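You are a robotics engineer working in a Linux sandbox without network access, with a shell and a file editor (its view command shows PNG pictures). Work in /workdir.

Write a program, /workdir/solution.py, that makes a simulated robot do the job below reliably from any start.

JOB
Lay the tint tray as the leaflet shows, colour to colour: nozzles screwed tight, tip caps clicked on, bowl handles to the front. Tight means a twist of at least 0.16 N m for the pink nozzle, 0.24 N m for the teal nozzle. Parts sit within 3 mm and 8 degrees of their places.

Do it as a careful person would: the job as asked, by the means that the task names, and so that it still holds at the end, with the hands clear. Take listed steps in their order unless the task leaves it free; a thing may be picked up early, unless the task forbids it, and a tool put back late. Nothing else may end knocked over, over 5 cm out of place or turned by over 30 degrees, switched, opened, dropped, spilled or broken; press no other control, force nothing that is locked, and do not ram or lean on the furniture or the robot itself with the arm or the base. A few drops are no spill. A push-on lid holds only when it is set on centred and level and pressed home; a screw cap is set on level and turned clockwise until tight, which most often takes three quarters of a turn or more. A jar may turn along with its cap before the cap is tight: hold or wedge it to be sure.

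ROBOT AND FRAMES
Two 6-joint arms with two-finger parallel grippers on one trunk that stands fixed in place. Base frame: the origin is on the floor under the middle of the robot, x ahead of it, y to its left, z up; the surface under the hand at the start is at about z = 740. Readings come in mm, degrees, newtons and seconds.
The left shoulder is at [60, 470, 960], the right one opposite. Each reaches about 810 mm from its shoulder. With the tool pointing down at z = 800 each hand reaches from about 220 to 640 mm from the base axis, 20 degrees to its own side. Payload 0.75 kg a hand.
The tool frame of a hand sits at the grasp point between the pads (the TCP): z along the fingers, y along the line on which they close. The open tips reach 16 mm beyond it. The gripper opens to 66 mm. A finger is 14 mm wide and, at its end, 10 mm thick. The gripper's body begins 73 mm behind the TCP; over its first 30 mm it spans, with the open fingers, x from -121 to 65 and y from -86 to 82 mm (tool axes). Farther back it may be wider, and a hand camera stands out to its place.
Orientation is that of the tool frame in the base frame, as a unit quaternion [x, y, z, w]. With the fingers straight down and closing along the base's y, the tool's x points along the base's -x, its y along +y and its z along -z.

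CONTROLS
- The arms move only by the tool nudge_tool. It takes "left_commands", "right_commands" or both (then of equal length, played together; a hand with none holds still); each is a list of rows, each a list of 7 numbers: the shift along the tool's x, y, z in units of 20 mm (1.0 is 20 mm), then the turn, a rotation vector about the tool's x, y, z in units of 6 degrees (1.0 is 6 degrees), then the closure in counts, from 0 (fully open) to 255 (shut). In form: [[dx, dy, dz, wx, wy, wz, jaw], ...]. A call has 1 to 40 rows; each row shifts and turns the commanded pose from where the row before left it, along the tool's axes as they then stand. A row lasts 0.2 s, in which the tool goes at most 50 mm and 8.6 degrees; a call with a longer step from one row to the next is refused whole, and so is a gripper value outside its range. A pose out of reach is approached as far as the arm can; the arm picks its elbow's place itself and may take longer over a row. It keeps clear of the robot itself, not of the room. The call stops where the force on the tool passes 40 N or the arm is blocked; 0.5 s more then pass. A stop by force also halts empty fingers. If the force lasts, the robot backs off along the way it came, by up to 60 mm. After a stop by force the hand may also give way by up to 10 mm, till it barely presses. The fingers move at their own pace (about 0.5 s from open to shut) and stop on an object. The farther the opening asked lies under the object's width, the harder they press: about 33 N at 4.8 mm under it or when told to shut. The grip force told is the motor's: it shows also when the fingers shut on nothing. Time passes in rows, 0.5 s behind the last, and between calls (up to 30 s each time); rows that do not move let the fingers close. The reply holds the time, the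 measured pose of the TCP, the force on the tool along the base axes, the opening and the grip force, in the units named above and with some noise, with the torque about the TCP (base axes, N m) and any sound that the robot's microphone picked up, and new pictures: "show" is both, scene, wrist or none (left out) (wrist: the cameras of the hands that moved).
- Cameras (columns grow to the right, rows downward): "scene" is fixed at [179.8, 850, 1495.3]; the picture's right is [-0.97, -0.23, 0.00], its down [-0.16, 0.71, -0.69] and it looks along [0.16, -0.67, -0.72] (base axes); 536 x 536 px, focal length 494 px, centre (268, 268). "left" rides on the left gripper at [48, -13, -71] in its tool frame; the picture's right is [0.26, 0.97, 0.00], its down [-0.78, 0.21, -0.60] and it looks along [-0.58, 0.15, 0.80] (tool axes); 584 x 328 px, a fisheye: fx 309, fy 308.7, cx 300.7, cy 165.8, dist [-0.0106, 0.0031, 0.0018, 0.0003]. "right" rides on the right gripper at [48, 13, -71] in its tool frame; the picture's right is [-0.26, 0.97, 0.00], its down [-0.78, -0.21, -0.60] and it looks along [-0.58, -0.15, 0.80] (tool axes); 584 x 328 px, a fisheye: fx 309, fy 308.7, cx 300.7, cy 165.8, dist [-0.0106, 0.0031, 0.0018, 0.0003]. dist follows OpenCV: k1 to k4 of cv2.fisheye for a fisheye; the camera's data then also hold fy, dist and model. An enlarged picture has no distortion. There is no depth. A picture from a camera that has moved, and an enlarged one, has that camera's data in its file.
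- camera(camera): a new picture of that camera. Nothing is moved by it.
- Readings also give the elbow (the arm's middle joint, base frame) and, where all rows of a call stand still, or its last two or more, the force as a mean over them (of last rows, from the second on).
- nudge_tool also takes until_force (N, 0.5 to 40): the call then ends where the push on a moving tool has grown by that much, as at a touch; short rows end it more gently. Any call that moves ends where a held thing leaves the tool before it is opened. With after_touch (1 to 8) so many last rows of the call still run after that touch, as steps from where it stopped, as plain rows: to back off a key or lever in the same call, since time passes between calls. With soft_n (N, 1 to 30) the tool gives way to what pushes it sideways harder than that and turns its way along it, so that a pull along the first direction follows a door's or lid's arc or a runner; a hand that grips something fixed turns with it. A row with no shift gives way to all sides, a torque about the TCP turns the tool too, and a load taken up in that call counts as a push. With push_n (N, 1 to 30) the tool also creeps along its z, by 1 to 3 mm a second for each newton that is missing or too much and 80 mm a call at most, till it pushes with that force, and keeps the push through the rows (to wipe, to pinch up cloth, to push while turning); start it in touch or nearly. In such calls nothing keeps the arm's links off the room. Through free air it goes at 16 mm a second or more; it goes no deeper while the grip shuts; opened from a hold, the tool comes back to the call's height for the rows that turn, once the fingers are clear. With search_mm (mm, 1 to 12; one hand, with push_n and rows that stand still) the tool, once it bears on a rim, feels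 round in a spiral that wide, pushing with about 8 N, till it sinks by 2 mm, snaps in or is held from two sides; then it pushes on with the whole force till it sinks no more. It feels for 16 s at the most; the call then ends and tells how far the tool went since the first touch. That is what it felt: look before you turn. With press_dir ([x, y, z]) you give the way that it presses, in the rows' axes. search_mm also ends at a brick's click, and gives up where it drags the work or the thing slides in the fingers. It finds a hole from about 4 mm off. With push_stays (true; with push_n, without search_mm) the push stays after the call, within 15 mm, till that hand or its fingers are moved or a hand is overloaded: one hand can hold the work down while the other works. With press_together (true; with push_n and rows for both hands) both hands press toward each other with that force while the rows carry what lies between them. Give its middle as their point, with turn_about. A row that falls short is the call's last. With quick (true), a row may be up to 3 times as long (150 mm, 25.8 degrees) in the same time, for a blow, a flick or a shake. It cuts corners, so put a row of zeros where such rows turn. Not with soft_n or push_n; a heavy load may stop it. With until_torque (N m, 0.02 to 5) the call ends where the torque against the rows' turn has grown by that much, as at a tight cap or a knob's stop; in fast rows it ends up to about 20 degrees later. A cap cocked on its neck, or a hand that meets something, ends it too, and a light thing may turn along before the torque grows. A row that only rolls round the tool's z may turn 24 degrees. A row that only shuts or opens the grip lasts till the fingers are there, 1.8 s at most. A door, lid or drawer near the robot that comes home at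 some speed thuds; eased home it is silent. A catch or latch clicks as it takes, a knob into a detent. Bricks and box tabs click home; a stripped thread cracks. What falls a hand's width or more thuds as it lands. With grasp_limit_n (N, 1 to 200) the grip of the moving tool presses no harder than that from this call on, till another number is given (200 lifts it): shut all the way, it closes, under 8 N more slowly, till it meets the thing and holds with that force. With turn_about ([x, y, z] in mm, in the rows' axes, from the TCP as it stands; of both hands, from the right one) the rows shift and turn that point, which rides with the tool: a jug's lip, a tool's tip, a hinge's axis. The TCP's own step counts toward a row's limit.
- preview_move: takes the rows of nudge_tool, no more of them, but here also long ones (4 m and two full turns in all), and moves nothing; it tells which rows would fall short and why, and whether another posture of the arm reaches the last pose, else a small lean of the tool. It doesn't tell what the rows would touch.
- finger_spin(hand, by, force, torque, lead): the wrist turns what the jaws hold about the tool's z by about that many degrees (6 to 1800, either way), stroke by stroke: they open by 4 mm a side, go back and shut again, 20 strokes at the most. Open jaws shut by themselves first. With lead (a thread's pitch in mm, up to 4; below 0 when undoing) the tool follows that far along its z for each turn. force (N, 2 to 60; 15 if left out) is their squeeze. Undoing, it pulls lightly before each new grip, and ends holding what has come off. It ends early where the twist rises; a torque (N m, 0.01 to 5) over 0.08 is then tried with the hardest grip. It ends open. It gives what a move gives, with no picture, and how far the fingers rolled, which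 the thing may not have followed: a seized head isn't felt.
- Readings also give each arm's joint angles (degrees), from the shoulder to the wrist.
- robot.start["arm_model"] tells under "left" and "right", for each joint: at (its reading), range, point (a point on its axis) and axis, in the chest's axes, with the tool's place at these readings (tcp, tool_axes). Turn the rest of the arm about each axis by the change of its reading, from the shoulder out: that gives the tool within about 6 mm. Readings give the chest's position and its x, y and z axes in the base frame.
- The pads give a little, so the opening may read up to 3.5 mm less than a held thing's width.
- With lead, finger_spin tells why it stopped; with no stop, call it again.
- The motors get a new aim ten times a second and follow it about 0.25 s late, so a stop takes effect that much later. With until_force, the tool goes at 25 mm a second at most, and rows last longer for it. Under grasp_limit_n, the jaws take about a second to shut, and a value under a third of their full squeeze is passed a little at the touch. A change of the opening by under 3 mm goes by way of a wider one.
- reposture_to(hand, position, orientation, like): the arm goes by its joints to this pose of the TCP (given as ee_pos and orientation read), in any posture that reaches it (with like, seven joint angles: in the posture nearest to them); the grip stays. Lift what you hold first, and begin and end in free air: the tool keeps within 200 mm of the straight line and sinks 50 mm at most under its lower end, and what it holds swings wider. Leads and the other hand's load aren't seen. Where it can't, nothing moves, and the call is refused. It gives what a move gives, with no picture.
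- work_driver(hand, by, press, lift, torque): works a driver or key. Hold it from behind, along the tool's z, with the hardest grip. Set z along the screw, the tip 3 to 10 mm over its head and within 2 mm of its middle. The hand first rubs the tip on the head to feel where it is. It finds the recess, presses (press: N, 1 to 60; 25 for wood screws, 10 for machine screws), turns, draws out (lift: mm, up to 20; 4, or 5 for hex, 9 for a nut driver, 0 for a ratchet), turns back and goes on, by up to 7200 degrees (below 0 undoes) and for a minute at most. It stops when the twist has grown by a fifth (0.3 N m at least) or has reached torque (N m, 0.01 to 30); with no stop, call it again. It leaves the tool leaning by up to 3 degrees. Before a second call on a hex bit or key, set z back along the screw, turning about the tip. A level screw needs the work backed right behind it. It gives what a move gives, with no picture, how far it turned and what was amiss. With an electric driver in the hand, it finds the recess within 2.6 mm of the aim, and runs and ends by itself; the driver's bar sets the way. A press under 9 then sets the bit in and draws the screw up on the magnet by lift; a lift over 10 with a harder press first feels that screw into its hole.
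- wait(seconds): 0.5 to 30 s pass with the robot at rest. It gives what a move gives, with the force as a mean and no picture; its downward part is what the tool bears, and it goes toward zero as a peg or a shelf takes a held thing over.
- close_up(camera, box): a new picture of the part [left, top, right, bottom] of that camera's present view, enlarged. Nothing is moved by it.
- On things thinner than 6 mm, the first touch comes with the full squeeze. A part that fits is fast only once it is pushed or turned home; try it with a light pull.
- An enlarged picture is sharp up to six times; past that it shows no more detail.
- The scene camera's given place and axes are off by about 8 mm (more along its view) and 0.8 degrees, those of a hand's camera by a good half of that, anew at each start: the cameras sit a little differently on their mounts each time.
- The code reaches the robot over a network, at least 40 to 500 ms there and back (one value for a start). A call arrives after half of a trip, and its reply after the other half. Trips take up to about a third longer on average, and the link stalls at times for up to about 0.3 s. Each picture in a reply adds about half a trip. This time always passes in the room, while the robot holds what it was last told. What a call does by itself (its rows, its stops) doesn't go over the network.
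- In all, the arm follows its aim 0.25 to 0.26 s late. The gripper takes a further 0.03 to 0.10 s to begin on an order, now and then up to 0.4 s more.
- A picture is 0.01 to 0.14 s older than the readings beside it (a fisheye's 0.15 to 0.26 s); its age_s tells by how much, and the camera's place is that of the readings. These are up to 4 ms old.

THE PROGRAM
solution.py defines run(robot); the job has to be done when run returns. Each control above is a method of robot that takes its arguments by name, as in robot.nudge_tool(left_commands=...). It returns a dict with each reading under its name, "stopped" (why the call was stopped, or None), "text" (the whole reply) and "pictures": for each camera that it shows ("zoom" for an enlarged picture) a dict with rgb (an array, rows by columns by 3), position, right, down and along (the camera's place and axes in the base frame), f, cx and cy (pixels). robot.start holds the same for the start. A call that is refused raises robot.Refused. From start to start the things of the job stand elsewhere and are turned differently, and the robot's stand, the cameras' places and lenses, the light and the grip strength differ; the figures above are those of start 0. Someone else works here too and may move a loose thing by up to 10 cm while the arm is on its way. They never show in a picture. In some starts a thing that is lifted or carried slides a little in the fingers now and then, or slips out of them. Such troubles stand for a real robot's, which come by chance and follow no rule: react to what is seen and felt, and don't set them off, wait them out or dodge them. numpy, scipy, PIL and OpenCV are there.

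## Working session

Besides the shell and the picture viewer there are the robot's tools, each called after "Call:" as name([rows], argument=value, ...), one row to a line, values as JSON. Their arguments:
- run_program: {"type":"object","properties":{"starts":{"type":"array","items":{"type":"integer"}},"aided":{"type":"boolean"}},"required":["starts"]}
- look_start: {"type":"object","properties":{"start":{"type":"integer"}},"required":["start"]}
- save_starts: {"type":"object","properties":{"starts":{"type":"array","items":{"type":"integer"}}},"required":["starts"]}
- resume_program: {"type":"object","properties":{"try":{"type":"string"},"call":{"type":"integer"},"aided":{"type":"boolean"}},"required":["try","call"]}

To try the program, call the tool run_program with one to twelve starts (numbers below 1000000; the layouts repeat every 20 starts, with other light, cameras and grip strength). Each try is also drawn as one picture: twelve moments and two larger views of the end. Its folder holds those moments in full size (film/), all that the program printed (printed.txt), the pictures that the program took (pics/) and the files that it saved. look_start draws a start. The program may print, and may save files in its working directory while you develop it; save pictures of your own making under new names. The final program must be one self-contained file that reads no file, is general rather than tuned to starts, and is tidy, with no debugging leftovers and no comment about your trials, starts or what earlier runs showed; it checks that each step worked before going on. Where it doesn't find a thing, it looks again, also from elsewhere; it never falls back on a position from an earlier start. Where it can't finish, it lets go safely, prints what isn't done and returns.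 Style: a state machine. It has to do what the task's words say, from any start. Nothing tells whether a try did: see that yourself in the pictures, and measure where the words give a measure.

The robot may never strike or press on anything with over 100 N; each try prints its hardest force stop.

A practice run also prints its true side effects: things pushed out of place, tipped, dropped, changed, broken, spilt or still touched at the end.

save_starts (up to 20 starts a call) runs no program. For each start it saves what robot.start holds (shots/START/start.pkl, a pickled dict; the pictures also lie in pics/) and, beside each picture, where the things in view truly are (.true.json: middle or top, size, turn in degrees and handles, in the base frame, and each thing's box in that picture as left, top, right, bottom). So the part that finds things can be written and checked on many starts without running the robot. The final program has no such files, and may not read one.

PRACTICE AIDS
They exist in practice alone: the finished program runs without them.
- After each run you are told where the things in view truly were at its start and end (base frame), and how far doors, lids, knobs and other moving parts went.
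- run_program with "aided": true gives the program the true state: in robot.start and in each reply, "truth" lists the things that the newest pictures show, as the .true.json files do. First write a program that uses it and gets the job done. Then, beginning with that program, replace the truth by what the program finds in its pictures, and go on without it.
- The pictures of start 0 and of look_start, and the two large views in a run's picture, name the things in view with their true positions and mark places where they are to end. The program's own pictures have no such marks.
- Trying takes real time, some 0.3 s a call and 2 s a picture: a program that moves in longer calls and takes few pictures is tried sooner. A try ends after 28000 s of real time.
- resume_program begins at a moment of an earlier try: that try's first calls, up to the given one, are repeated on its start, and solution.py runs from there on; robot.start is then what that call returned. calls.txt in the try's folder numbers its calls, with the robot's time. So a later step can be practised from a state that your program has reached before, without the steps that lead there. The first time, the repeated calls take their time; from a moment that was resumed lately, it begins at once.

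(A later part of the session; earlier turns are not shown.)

View /workdir/pics/mont0.png

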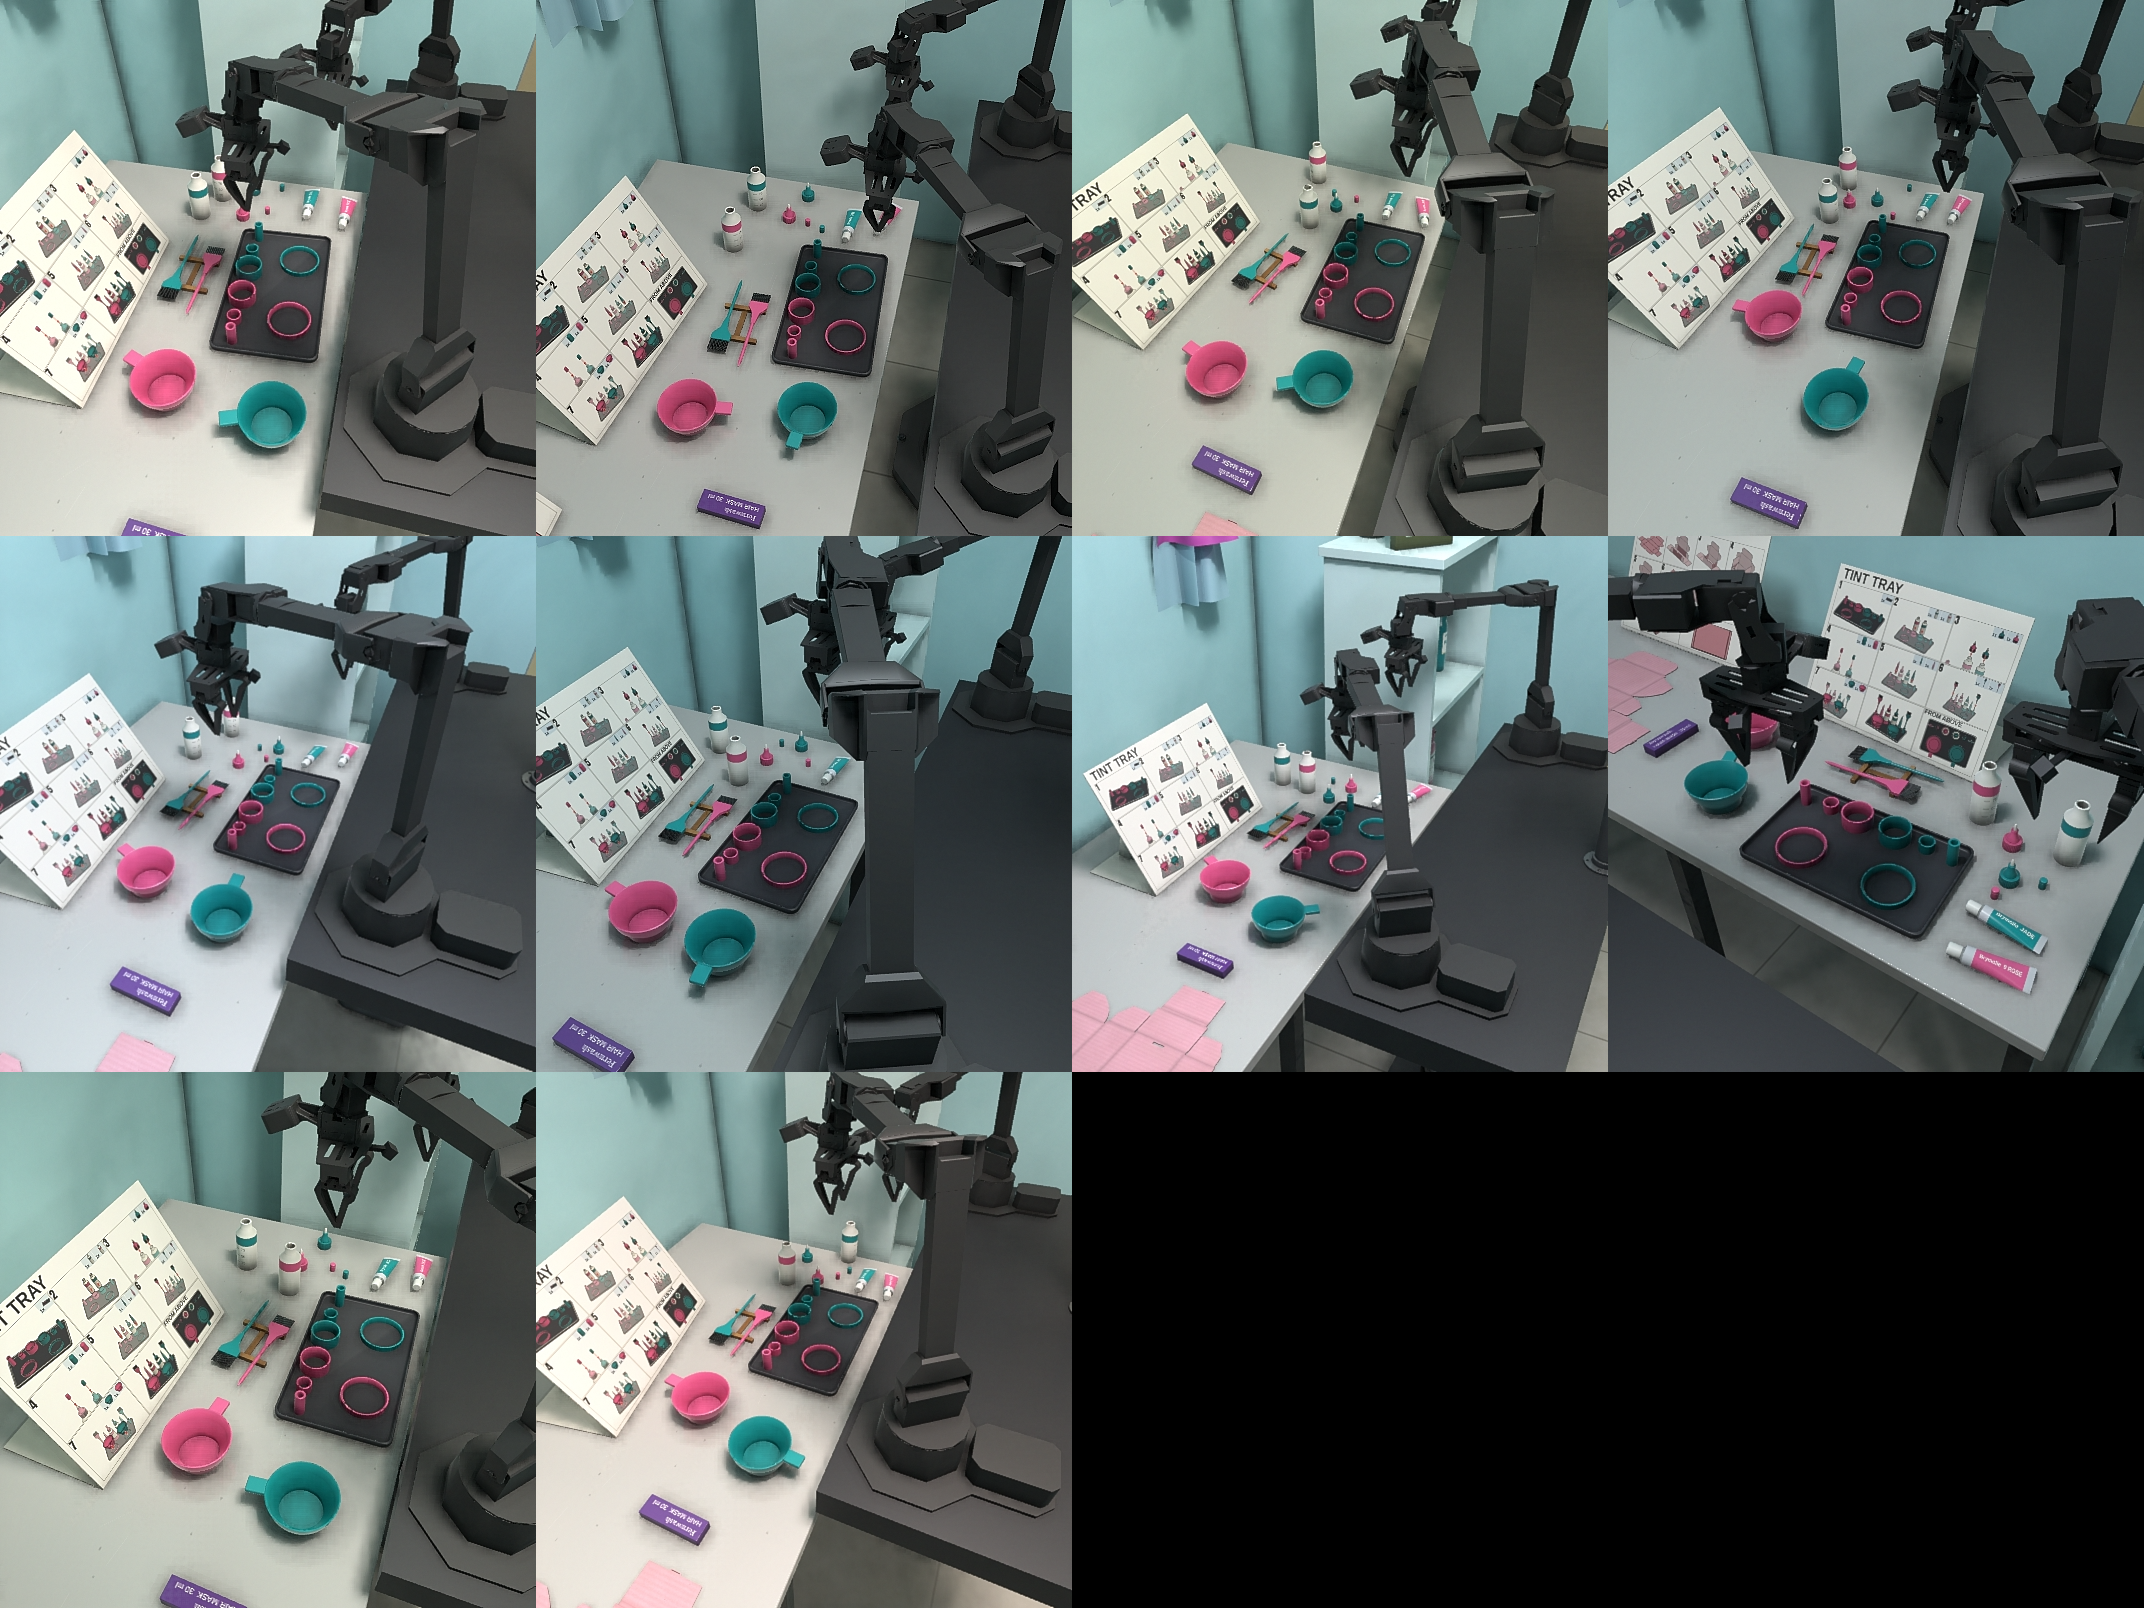

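```bash
cd /workdir; cat > solution.py <<'E'
def run(robot):
    rows=[[0,0,-1.0,0,0,0,0]]*1
    r=robot.nudge_tool(left_commands=[[0.5,2,-1,0,0,0,0]]*7,show='both')
    print(r['text'])
    for b in ([195,20,435,260],[220,50,310,140],[280,60,370,150],[340,75,430,165],[205,95,295,185],[260,110,350,200],[325,125,415,215],[195,135,285,225],[250,150,340,240],[305,165,395,255],[125,245,375,410],[180,235,270,325],[260,250,350,340],[355,220,490,360],[345,355,445,465],[205,200,315,280],[65,205,155,295]):
        r=robot.close_up(camera='scene',box=b)
    print(r['text'])
    print({k:v for k,v in r['pictures']['zoom'].items() if k!='rgb'}, r['pictures']['zoom']['rgb'].shape)
    r=robot.close_up(camera='left',box=[100,0,500,328])
    print({k:v for k,v in r['pictures']['zoom'].items() if k!='rgb'}, r['pictures']['zoom']['rgb'].shape)
E
```

```text
(no output)
```

Call:
run_program(starts=[7], aided=true)

```text
start 7: the program ran to its end; ended at 10 s after 19 calls; force stops 0; side effects: none; picture: runs/003_start7/film.png
truly, at the start (base frame, mm): tint tray middle [472.0, 57.0, 766.0], turned -87.0 degrees; pink colour bowl middle [640.0, 413.0, 766.0], turned 13.0 degrees; pink banded bottle middle [666.0, -72.0, 797.0], turned -38.0 degrees; pink tint tube middle [399.0, -211.0, 750.0], turned 9.0 degrees; pink colour brush middle [639.0, 143.0, 753.0], turned -175.0 degrees; teal colour bowl middle [464.0, 338.0, 766.0], turned 23.0 degrees; teal banded bottle middle [655.0, -227.0, 797.0], turned 70.0 degrees; teal tint tube middle [471.0, -201.0, 750.0], turned 0.0 degrees; teal colour brush middle [695.0, 117.0, 753.0], turned -175.0 degrees; pink nozzle middle [630.0, -143.0, 765.0], turned -122.0 degrees; pink tip cap middle [517.0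, -164.0, 749.0], turned -4.0 degrees; teal nozzle middle [557.0, -170.0, 765.0], turned -87.0 degrees; teal tip cap middle [574.0, -217.0, 749.0], turned 122.0 degrees; brush rest middle [667.0, 130.0, 745.0], turned -86.0 degrees
truly, at the end (base frame, mm): tint tray middle [472.0, 57.0, 766.0], turned -87.0 degrees; pink colour bowl middle [640.0, 413.0, 766.0], turned 13.0 degrees; pink banded bottle middle [666.0, -72.0, 797.0], turned -38.0 degrees; pink tint tube middle [399.0, -211.0, 750.0], turned 9.0 degrees; pink colour brush middle [639.0, 143.0, 753.0], turned -175.0 degrees; teal colour bowl middle [464.0, 338.0, 766.0], turned 23.0 degrees; teal banded bottle middle [655.0, -227.0, 797.0], turned 70.0 degrees; teal tint tube middle [471.0, -201.0, 750.0], turned 0.0 degrees; teal colour brush middle [695.0, 117.0, 753.0], turned -175.0 degrees; pink nozzle middle [630.0, -143.0, 765.0], turned -122.0 degrees; pink tip cap middle [517.0, -164.0, 749.0], turned -4.0 degrees; teal nozzle middle [557.0, -170.0, 765.0], turned -87.0 degrees; teal tip cap middle [574.0, -217.0, 749.0], turned 122.0 degrees
time_s: 2.0
left_ee_pos: [276.4, 365.0, 1139.9]
left_orientation: [0.002, 1.0, 0.003, -0.009]
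left_contact_force: [1.1, -1.1, -7.0]
left_ft_torque: [-0.09, -0.31, 0.06]
left_finger_gap: 66.1
left_finger_force: 0.0
left_joint angles: [25.8, -19.8, 0.0, 94.9, 0.2, 105.9, 25.6]
left_elbow: [20.0, 490.4, 1262.6]
right_ee_pos: [403.6, -253.6, 1041.0]
right_orientation: [-0.001, 1.0, -0.004, -0.008]
right_contact_force: [-3.4, -2.0, -3.2]
right_ft_torque: [0.19, -0.35, 0.0]
right_finger_gap: 66.2
right_finger_force: 0.0
right_joint angles: [32.2, 9.8, 0.0, 81.1, 0.1, 90.2, 32.0]
right_elbow: [152.6, -408.8, 1243.2]
left joints allow a turn about the tool's z of: [200.0, -150.0]
chest position: [-0.0, 0.2, 960.1]
chest axes: [[1.0, 0.0, 0.0], [0.0, 1.0, 0.0], [0.0, 0.0, 1.0]]
5.96 times; it has an f, cx and cy of its own
{'position': array([ -79.4, -338.4, 1456. ]), 'right': array([ 0.5579, -0.8299,  0.    ]), 'down': array([-0.5497, -0.3695, -0.7492]), 'along': array([ 0.6218,  0.4179, -0.6624]), 'f': 3650.6, 'cx': 1209.0, 'cy': 375.2, 'age_s': 0.058} (536, 536, 3)
{'position': array([ 228.9,  353.4, 1213.1]), 'right': array([-0.2554,  0.9668,  0.0075]), 'down': array([0.7847, 0.2027, 0.5857]), 'along': array([ 0.5647,  0.1554, -0.8105]), 'f': 336.3, 'cx': 293.3, 'cy': 295.2, 'age_s': 0.182} (584, 584, 3)
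```

View /workdir/pics/mont1.png

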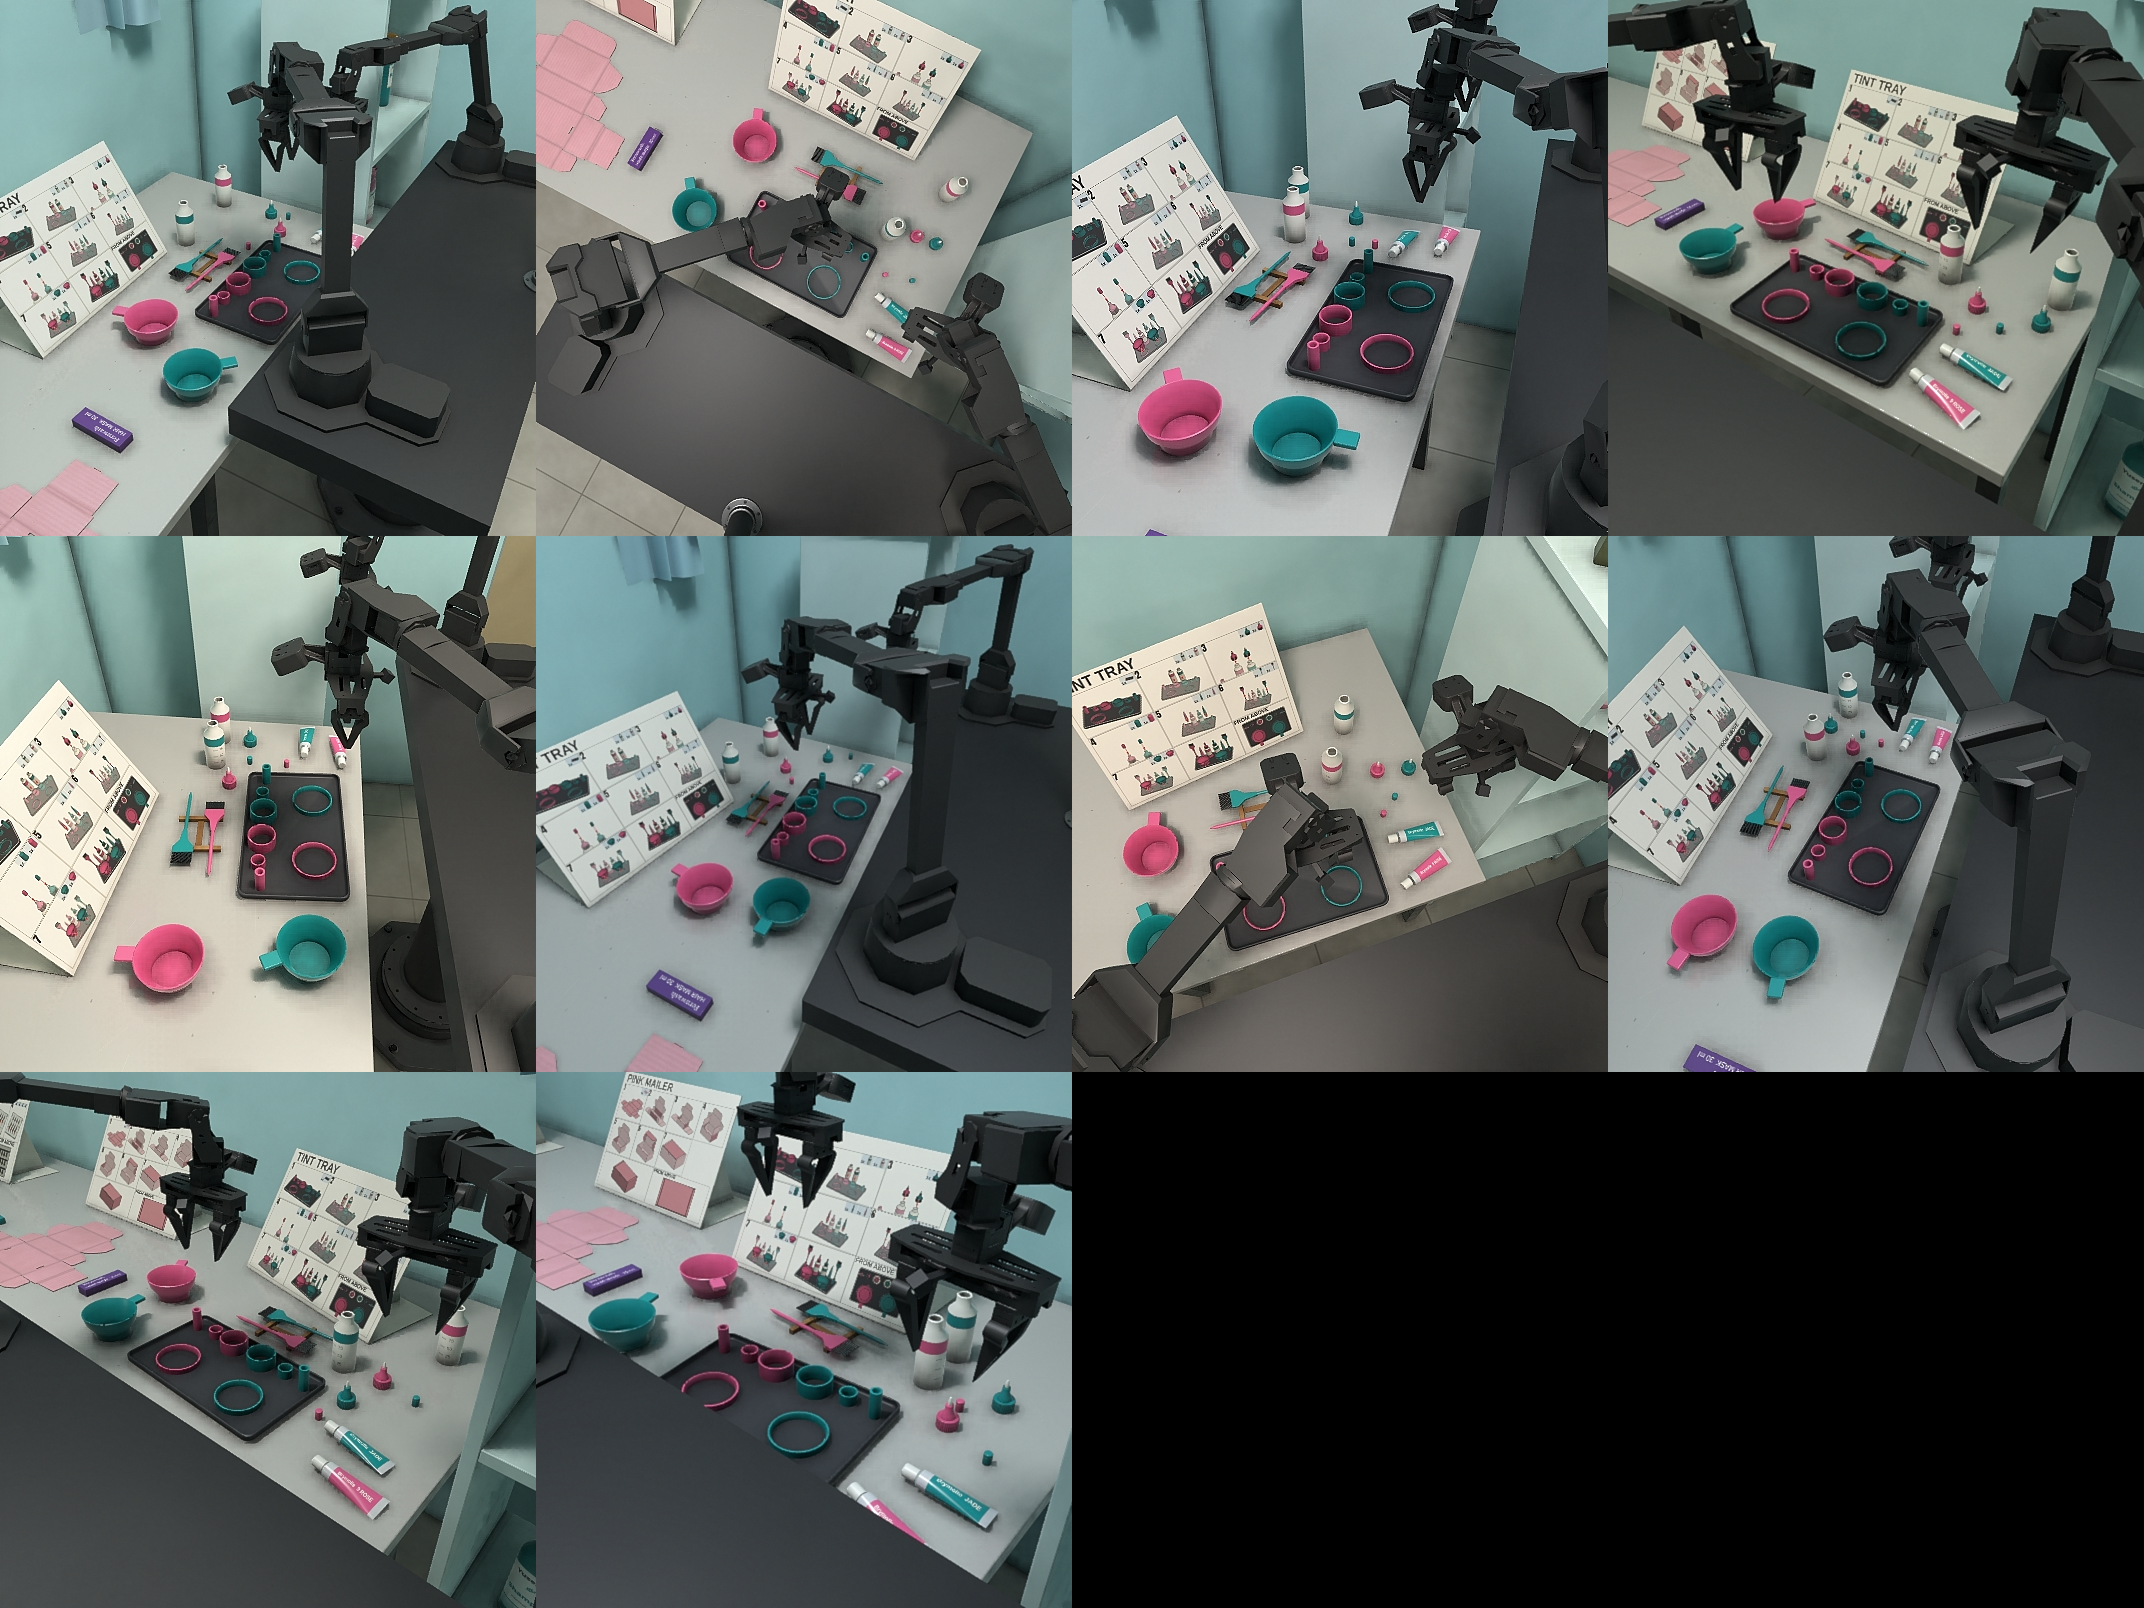

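```bash
cd /workdir; ls runs/003_start7 runs/003_start7/pics; cat runs/003_start7/calls.txt | head -5; cat > mont.py <<'E'
import sys
from PIL import Image, ImageDraw
out=sys.argv[1]; n=int(sys.argv[2]); fs=sys.argv[3:]
ims=[Image.open(f).convert('RGB') for f in fs]
w=max(i.width for i in ims); h=max(i.height for i in ims)
M=Image.new('RGB',(w*n,h*((len(ims)+n-1)//n)))
for k,i in enumerate(ims):
    ImageDraw.Draw(i).text((3,3),fs[k].split('/')[-1],fill=(255,255,0))
    M.paste(i,((k%n)*w,(k//n)*h))
M.save(out)
E
cd runs/003_start7/pics; f=($(ls *zoom*.png)); python3 /workdir/mont.py /workdir/pics/a.png 3 ${f[@]:1:9}; python3 /workdir/mont.py /workdir/pics/b.png 3 ${f[0]} ${f[@]:10:8}
```

```text
runs/003_start7:
calls.txt
film
film.png
pics
printed.txt
solution.py

runs/003_start7/pics:
000_left.json
000_left.png
000_right.json
000_right.png
000_scene.json
000_scene.png
001_left.json
001_left.png
001_scene.json
001_scene.png
002_zoom.json
002_zoom.png
003_zoom.json
003_zoom.png
004_zoom.json
004_zoom.png
005_zoom.json
005_zoom.png
006_zoom.json
006_zoom.png
007_zoom.json
007_zoom.png
008_zoom.json
008_zoom.png
009_zoom.json
009_zoom.png
010_zoom.json
010_zoom.png
011_zoom.json
011_zoom.png
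012_zoom.json
012_zoom.png
013_zoom.json
013_zoom.png
015_zoom.json
015_zoom.png
016_zoom.json
016_zoom.png
017_zoom.json
017_zoom.png
018_zoom.json
018_zoom.png
019_zoom.json
019_zoom.png
020_zoom.json
020_zoom.png
1 2.0 s nudge_tool
2 2.6 s close_up
3 3.0 s close_up
4 3.4 s close_up
5 3.8 s close_up
```

View /workdir/pics/a.png

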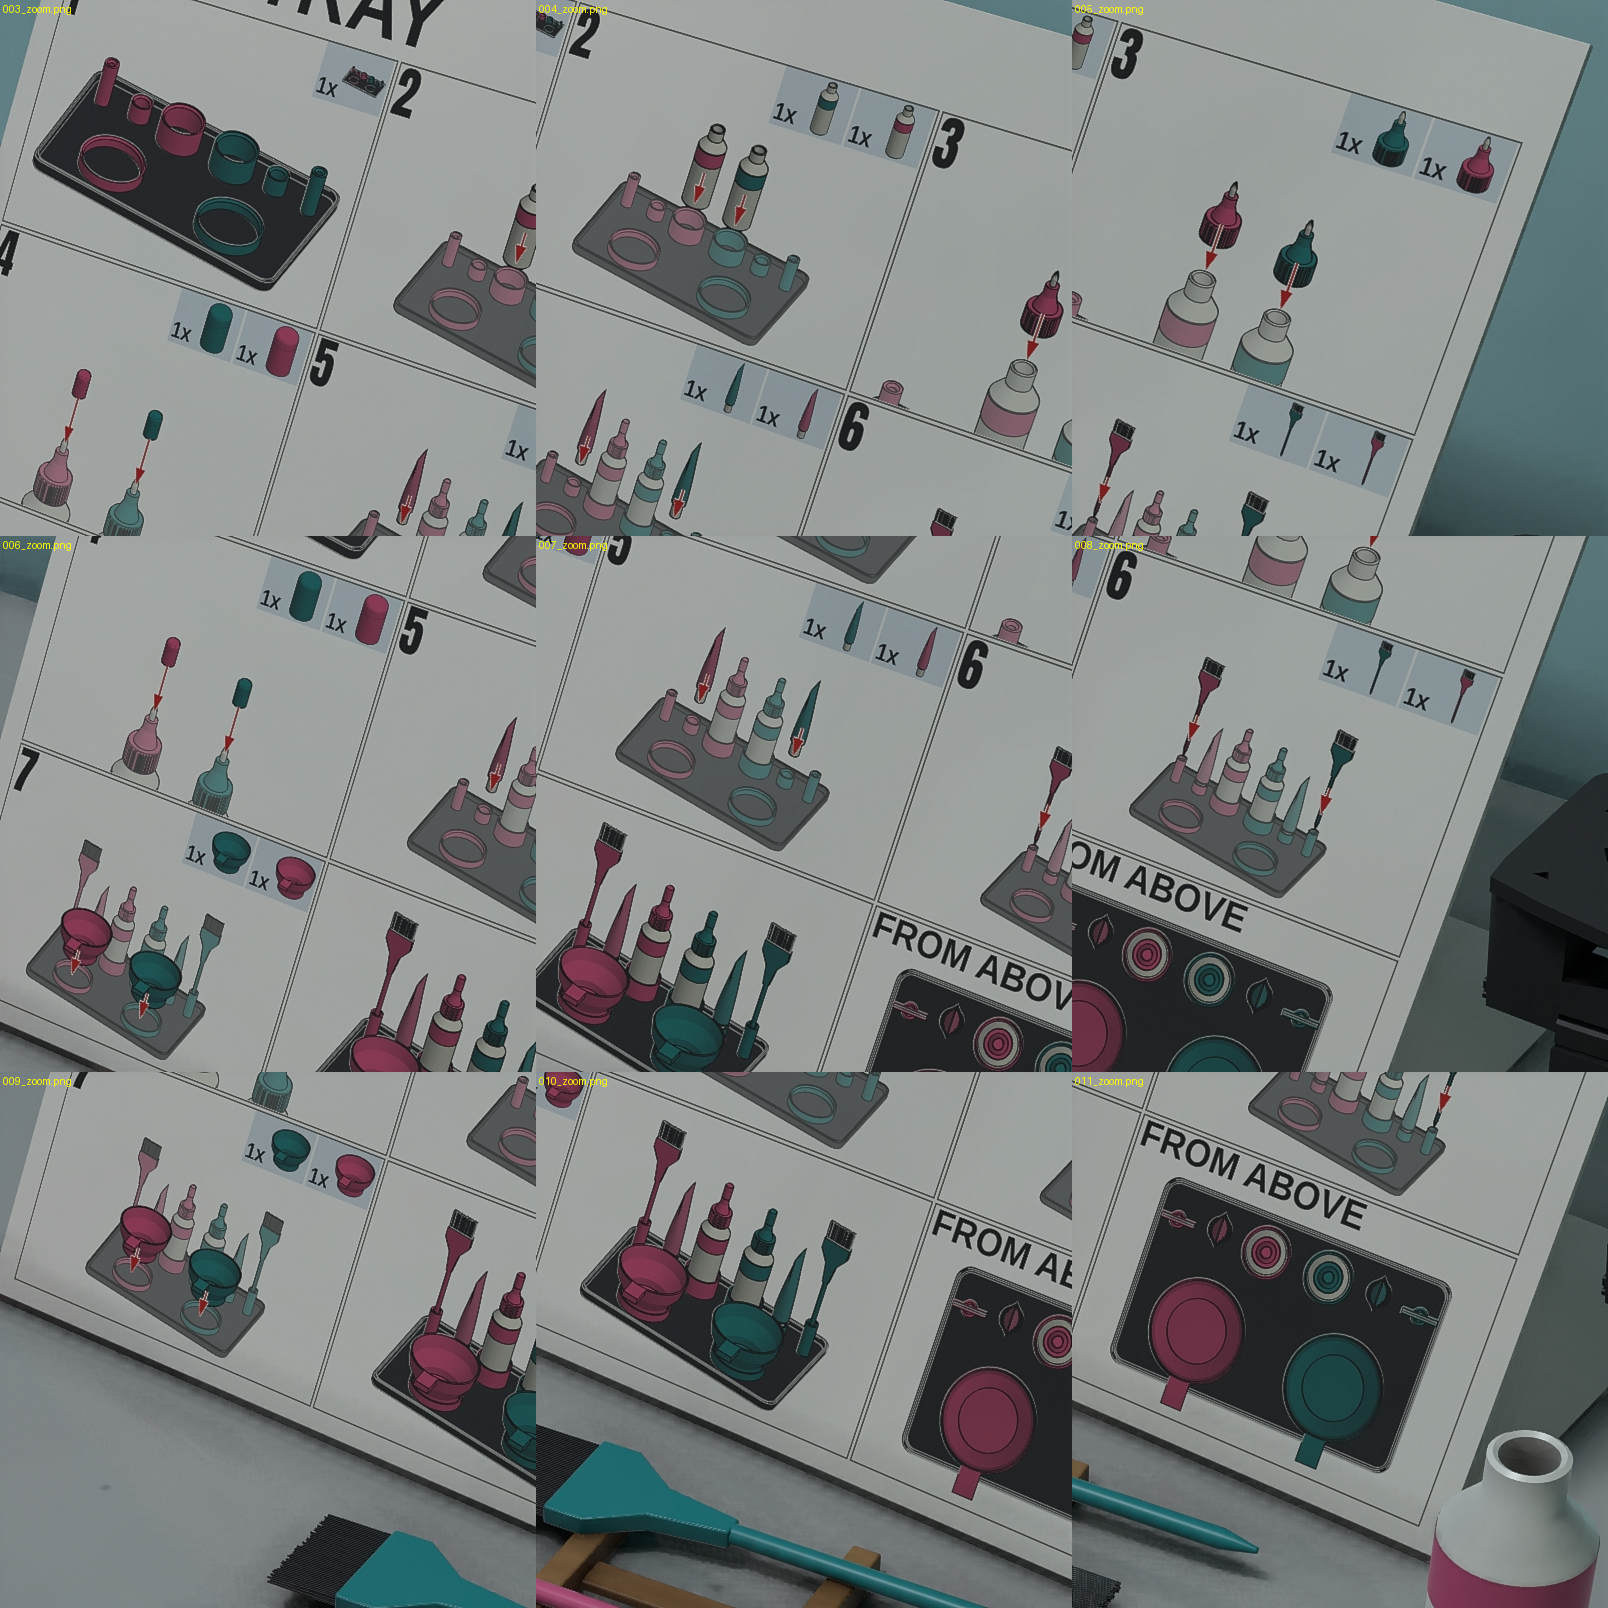

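View /workdir/pics/b.png

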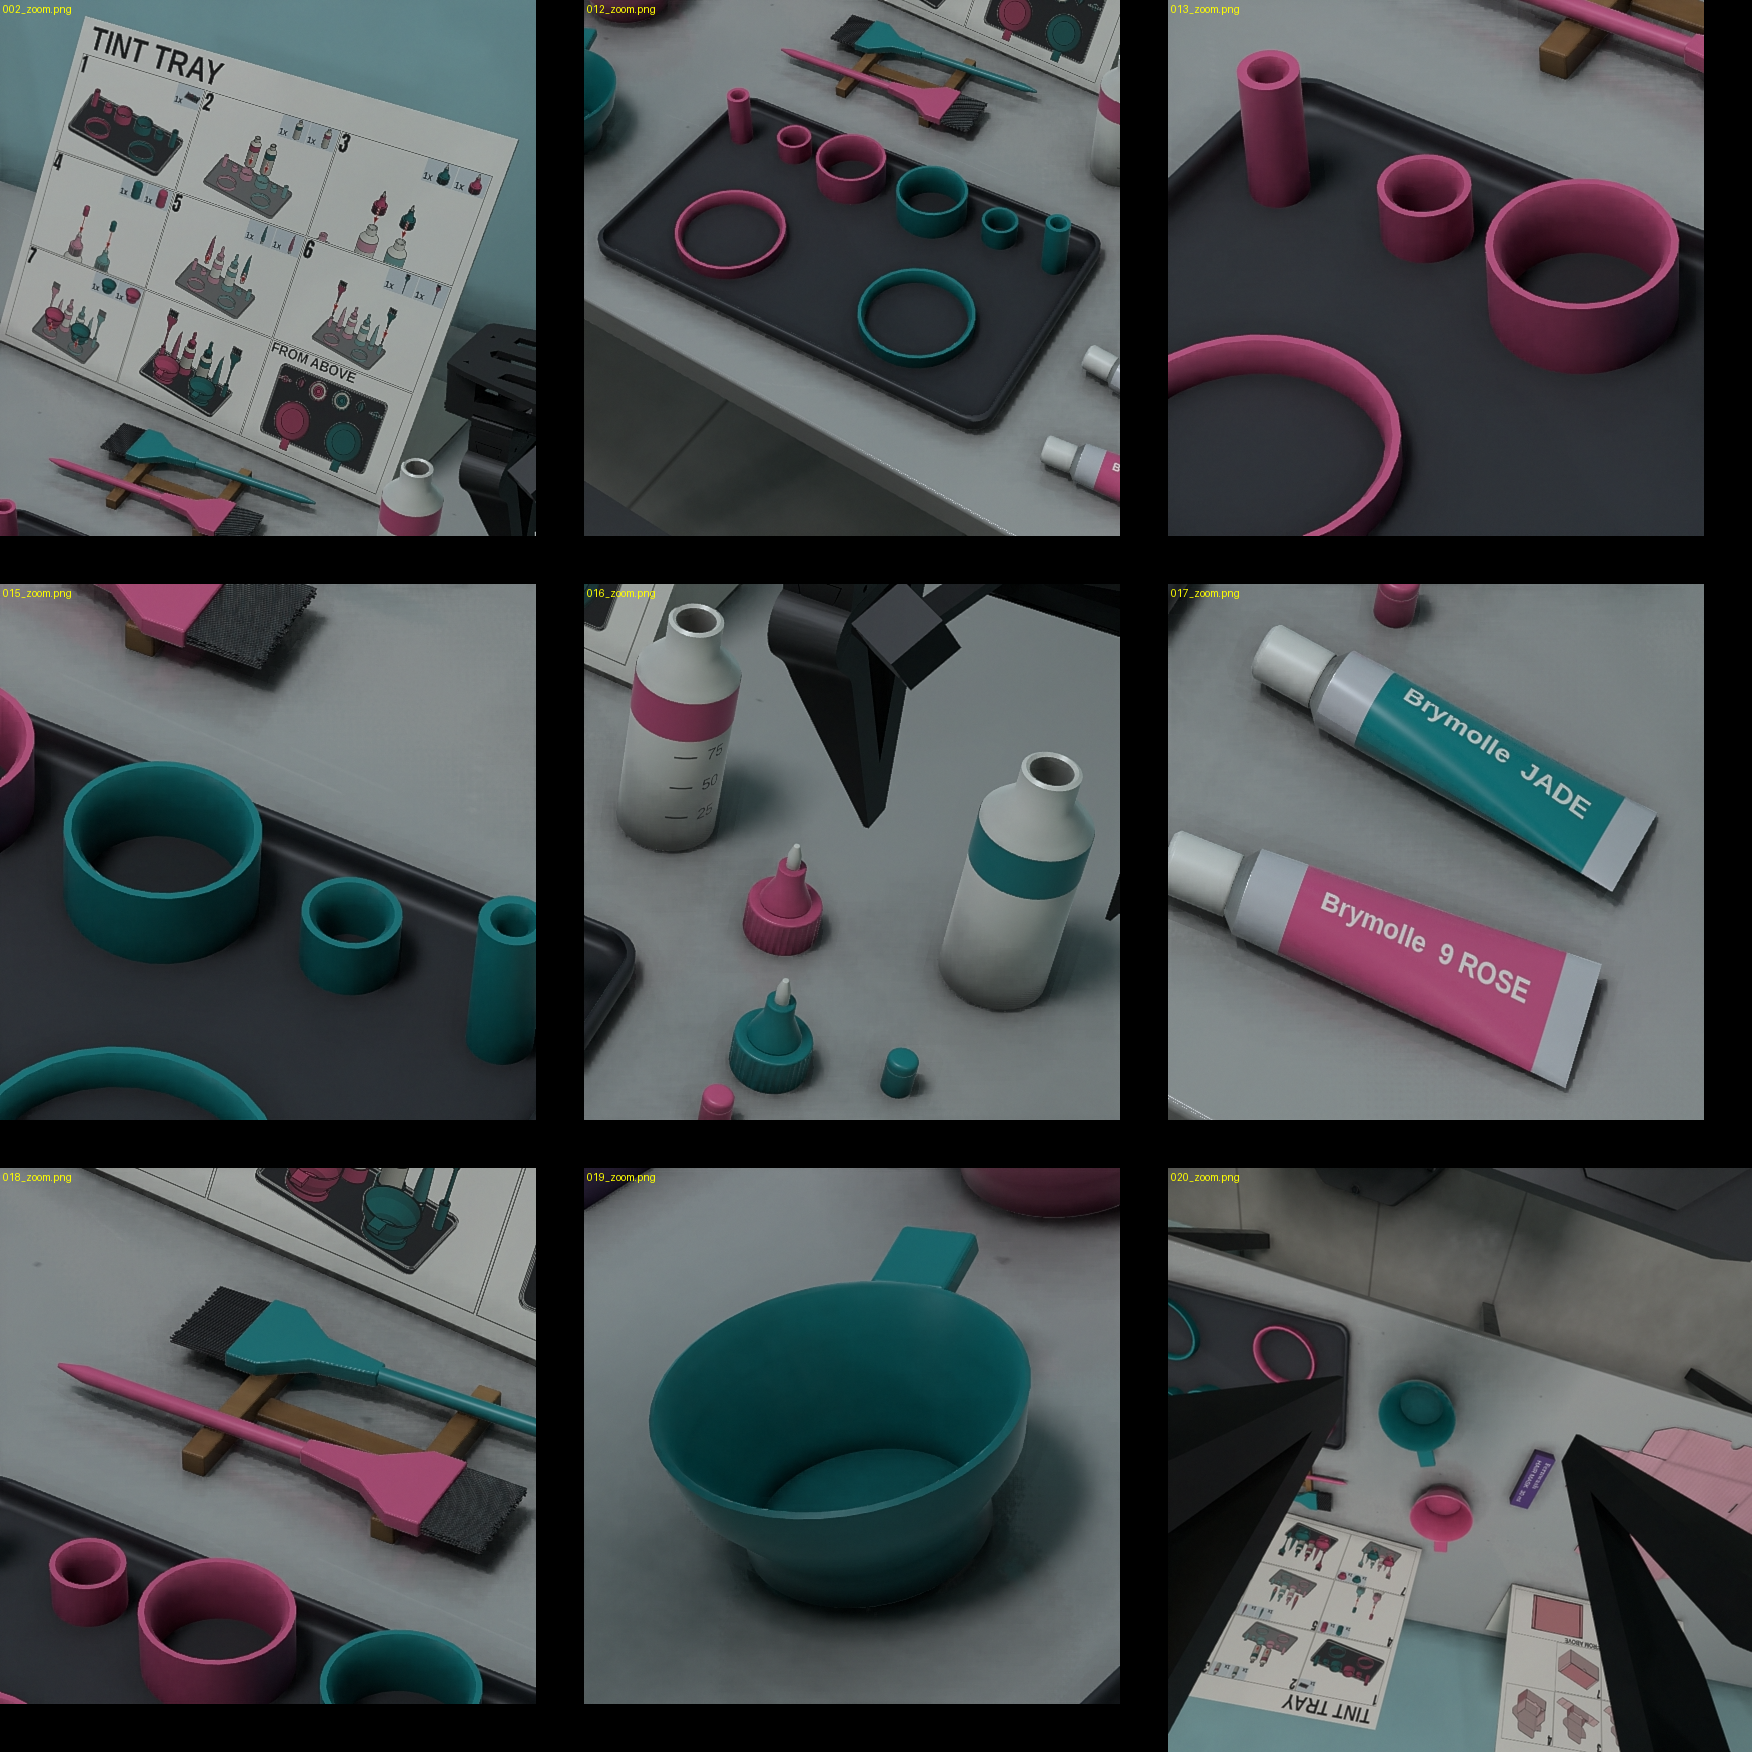

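```bash
cd /workdir; df -h . | tail -1; cat runs/003_start7/pics/020_zoom.json; echo; cat runs/003_start7/pics/001_left.json; echo; python3 - <<'E'
import pickle,numpy as np
from scipy.spatial.transform import Rotation as Ro
np.set_printoptions(precision=3,suppress=True)
for s in [0,1,7,11]:
  st=pickle.load(open(f'shots/{s}/start.pkl','rb'))
  for side in ['left','right']:
    m=st['arm_model'][side]
    # go back to the zero posture
    P=np.array(m['point']);A=np.array(m['axis']);q=np.radians(m['at'])
    tcp=np.array(m['tcp']);R=np.array(m['tool_axes'])
    P=P.copy();A=A.copy();R=R.T.copy()
    for j in range(7):
        if np.linalg.norm(A[j])<.5: continue
        r=Ro.from_rotvec(-A[j]*q[j]).as_matrix()
        for k in range(j+1,7):
            P[k]=P[j]+r@(P[k]-P[j]);A[k]=r@A[k]
        tcp=P[j]+r@(tcp-P[j]);R=r@R
    print(s,side,'tcp',tcp,'\n',R.ravel())
    if s==0: print(np.c_[P,A])
    Rm=Ro.from_quat(st[side+'_orientation']).as_matrix(); print(' check',np.abs(Rm-np.array(m['tool_axes']).T).max())
    c=st['pictures'][side]; print(' cam',Rm.T@(c['position']-st[side+'_ee_pos']),(Rm.T@np.c_[c['right'],c['down'],c['along']]).T.ravel(), c['f'],c['cx'],c['cy'],c['dist'])
E
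```

```text
/dev/vda        252G  1.4G   80G   2% /
{"position": [228.9, 353.4, 1213.1], "right": [-0.2554, 0.9668, 0.0075], "down": [0.7847, 0.2027, 0.5857], "along": [0.5647, 0.1554, -0.8105], "f": 336.3, "cx": 293.3, "cy": 295.2, "age_s": 0.182}
{"position": [229.5, 351.7, 1210.9], "right": [-0.2534, 0.9673, 0.0103], "down": [0.7865, 0.1999, 0.5843], "along": [0.5631, 0.1563, -0.8115], "f": 309.0, "cx": 300.7, "cy": 165.8, "fy": 308.7, "dist": [-0.0106, 0.0031, 0.0018, 0.0003], "model": "fisheye", "age_s": 0.191}
0 left tcp [119.55  469.984 799.808] 
 [ 1.     0.001 -0.001 -0.001  1.    -0.     0.001  0.     1.   ]
[[ 60.    470.    -48.      0.      0.     -1.   ]
 [ 60.    470.      0.     -0.      1.      0.   ]
 [ 60.    470.      0.      0.      0.      0.   ]
 [119.518 470.003 300.025  -0.      1.     -0.   ]
 [119.548 470.066 500.076   0.      0.     -1.   ]
 [119.565 469.957 600.093  -0.      1.      0.   ]
 [119.592 470.032 704.801  -0.      0.     -1.   ]]
 check 0.0009082637272969981
 cam [ 47.934 -13.135 -69.926] [ 0.255  0.967 -0.001 -0.776  0.204 -0.596 -0.576  0.153  0.803] 309.0 300.7 165.8 [-0.011  0.003  0.002  0.   ]
0 right tcp [ 119.549 -469.95   799.748] 
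 [ 1.    -0.001 -0.001  0.001  1.    -0.     0.001  0.     1.   ]
[[  60.    -470.     -48.1      0.       0.       1.   ]
 [  60.    -470.      -0.      -0.       1.       0.   ]
 [  60.    -470.      -0.       0.       0.       0.   ]
 [ 119.526 -470.012  300.022   -0.       1.      -0.   ]
 [ 119.543 -470.03   500.067    0.      -0.       1.   ]
 [ 119.615 -470.02   600.033   -0.       1.       0.   ]
 [ 119.654 -470.016  704.742   -0.      -0.       1.   ]]
 check 0.0006202272313652066
 cam [ 47.573  13.079 -70.949] [-0.257  0.966  0.001 -0.776 -0.206 -0.596 -0.576 -0.154  0.803] 309.0 300.7 165.8 [-0.011  0.003  0.002  0.   ]
1 left tcp [119.544 470.003 799.679] 
 [ 1.     0.001 -0.001 -0.001  1.    -0.     0.001  0.     1.   ]
 check 0.0003599176834572944
 cam [ 47.933 -12.897 -69.751] [ 0.257  0.966  0.001 -0.776  0.207 -0.596 -0.576  0.153  0.803] 309.0 300.7 165.8 [-0.011  0.003  0.002  0.   ]
1 right tcp [ 119.441 -470.016  799.716] 
 [ 1.    -0.001 -0.001  0.001  1.     0.     0.001  0.     1.   ]
 check 0.0005162874136531072
 cam [ 47.315  13.22  -70.931] [-0.255  0.967  0.001 -0.776 -0.204 -0.596 -0.576 -0.153  0.803] 309.0 300.7 165.8 [-0.011  0.003  0.002  0.   ]
7 left tcp [119.392 469.984 799.683] 
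 [ 1.     0.001 -0.001 -0.001  1.     0.     0.001 -0.     1.   ]
 check 0.0010115753865045192
 cam [ 48.336 -13.051 -70.277] [ 0.256  0.967 -0.    -0.776  0.205 -0.597 -0.577  0.153  0.802] 309.0 300.7 165.8 [-0.011  0.003  0.002  0.   ]
7 right tcp [ 119.467 -470.009  799.779] 
 [ 1.    -0.001 -0.001  0.001  1.    -0.     0.001  0.     1.   ]
 check 0.0005638328295408074
 cam [ 44.445  11.753 -66.493] [-0.257  0.967 -0.    -0.776 -0.206 -0.596 -0.576 -0.153  0.803] 309.0 300.7 165.8 [-0.011  0.003  0.002  0.   ]
11 left tcp [119.438 469.94  799.755] 
 [ 1.     0.001 -0.001 -0.001  1.    -0.     0.001  0.     1.   ]
 check 0.0014082637272969985
 cam [ 48.135 -12.435 -69.918] [ 0.255  0.967 -0.001 -0.777  0.204 -0.596 -0.576  0.153  0.803] 309.0 300.7 165.8 [-0.011  0.003  0.002  0.   ]
11 right tcp [ 119.584 -469.983  799.708] 
 [ 1.    -0.001 -0.001  0.001  1.    -0.     0.001  0.     1.   ]
 check 0.0009157114343883652
 cam [ 48.317  12.325 -70.716] [-0.258  0.966  0.    -0.775 -0.207 -0.597 -0.577 -0.154  0.802] 309.0 300.7 165.8 [-0.011  0.003  0.002  0.   ]
```

```bash
mkdir -p /workdir/src /workdir/exp; cd /workdir; cat > src/base0.py <<'E'
import numpy as np, cv2, pickle, time
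from scipy.spatial.transform import Rotation as Ro
np.set_printoptions(precision=2,suppress=True,linewidth=160)
def rot(v): return Ro.from_rotvec(np.radians(v)).as_matrix()
def rvec(R): return np.degrees(Ro.from_matrix(R).as_rotvec())
def Rx(a): return rot([a,0,0])
def Ry(a): return rot([0,a,0])
def Rz(a): return rot([0,0,a])
def down(yaw=0,tilt=0): return Rz(yaw)@Ry(180-tilt)
def pose(r,s): return np.array(r[s+'_ee_pos'],float),Ro.from_quat(r[s+'_orientation']).as_matrix()
LOG=[]
def keep(tag,r,**k):
    d={a:b for a,b in r.items() if a!='pictures'}
    d['pictures']={}
    for n,p in (r.get('pictures') or {}).items():
        q=dict(p); q['rgb']=cv2.imencode('.png',p['rgb'])[1].tobytes(); d['pictures'][n]=q
    d['tag']=tag; d.update(k); LOG.append(d)
def dump(): pickle.dump(LOG,open('log.pkl','wb'))
class A:
    def __init__(s,robot,side):
        s.robot=robot;s.side=side;s.p,s.R=pose(robot.start,side);s.jaw=0
    def rows(s,p,R,step=40,ang=7):
        p=np.array(p,float);w=rvec(s.R.T@R)
        n=int(max(1,np.ceil(np.linalg.norm(p-s.p)/step),np.ceil(np.linalg.norm(w)/ang)))
        out=[];Rp=s.R
        for i in range(n):
            out.append([float(x) for x in np.r_[Rp.T@(p-s.p)/n/20,w/n/6]]+[s.jaw]);Rp=Rp@rot(w/n)
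        s.p,s.R=p,R
        return out
    def go(s,p,R=None,step=40,ang=7,**k):
        R=s.R if R is None else R
        rows=s.rows(p,R,step,ang)
        for i in range(0,len(rows),40):
            r=s.robot.nudge_tool(**{s.side+'_commands':rows[i:i+40]},**k)
        s.report(r,'go');return r
    def report(s,r,tag):
        p,R=pose(r,s.side)
        print(f"{r['time_s']:6.1f} {s.side[0]} {tag:5s} cmd {s.p} err {p-s.p} {rvec(R@s.R.T)} F {r[s.side+'_contact_force']} T {r[s.side+'_ft_torque']} gap {r[s.side+'_finger_gap']} {r['stopped'] or ''}")
        keep(tag,r,side=s.side,cp=s.p.copy(),cR=s.R.copy())
E
cat > exp/e1.py <<'E'
def run(robot):
    keep('start',robot.start)
    L=A(robot,'left')
    L.go([330,200,900],down(0,0))
    for t in (0.5,1,2,4): L.report(robot.wait(seconds=t),'wait')
    for i in range(3): L.go(L.p)
    for d in ([1,0,0],[1,0,0],[1,0,0],[-1,0,0],[-1,0,0],[-1,0,0],[0,1,0],[0,1,0],[0,-1,0],[0,-1,0],[0,0,-1],[0,0,-1],[0,0,1],[0,0,1],[0,0,1]):
        L.go(L.p+d)
    L.report(robot.wait(seconds=2),'wait')
    L.go(L.p+[0,0,-30],step=10);L.report(robot.wait(seconds=2),'wait')
    L.go(L.p+[0,0,30],step=10);L.report(robot.wait(seconds=2),'wait')
    L.go(L.p+[50,0,0],step=10);L.report(robot.wait(seconds=2),'wait')
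    L.go(L.p+[-50,0,0],step=10);L.report(robot.wait(seconds=2),'wait')
    for b in ([0,0,584,328],[0,0,200,200],[400,100,500,150],[230,60,370,200]):
        r=robot.close_up(camera='left',box=b);keep('zoom',r,box=b);print(b,r['text'],list(r),{k:(v if k!='rgb' else v.shape) for k,v in r['pictures']['zoom'].items()})
    r=robot.camera(camera='left');keep('cam',r);print(r['text'],list(r))
    print(robot.preview_move(left_commands=[[-20,0,0,0,0,0,0]]))
    dump()
E
cat src/base0.py exp/e1.py > solution.py
```

```text
(no output)
```

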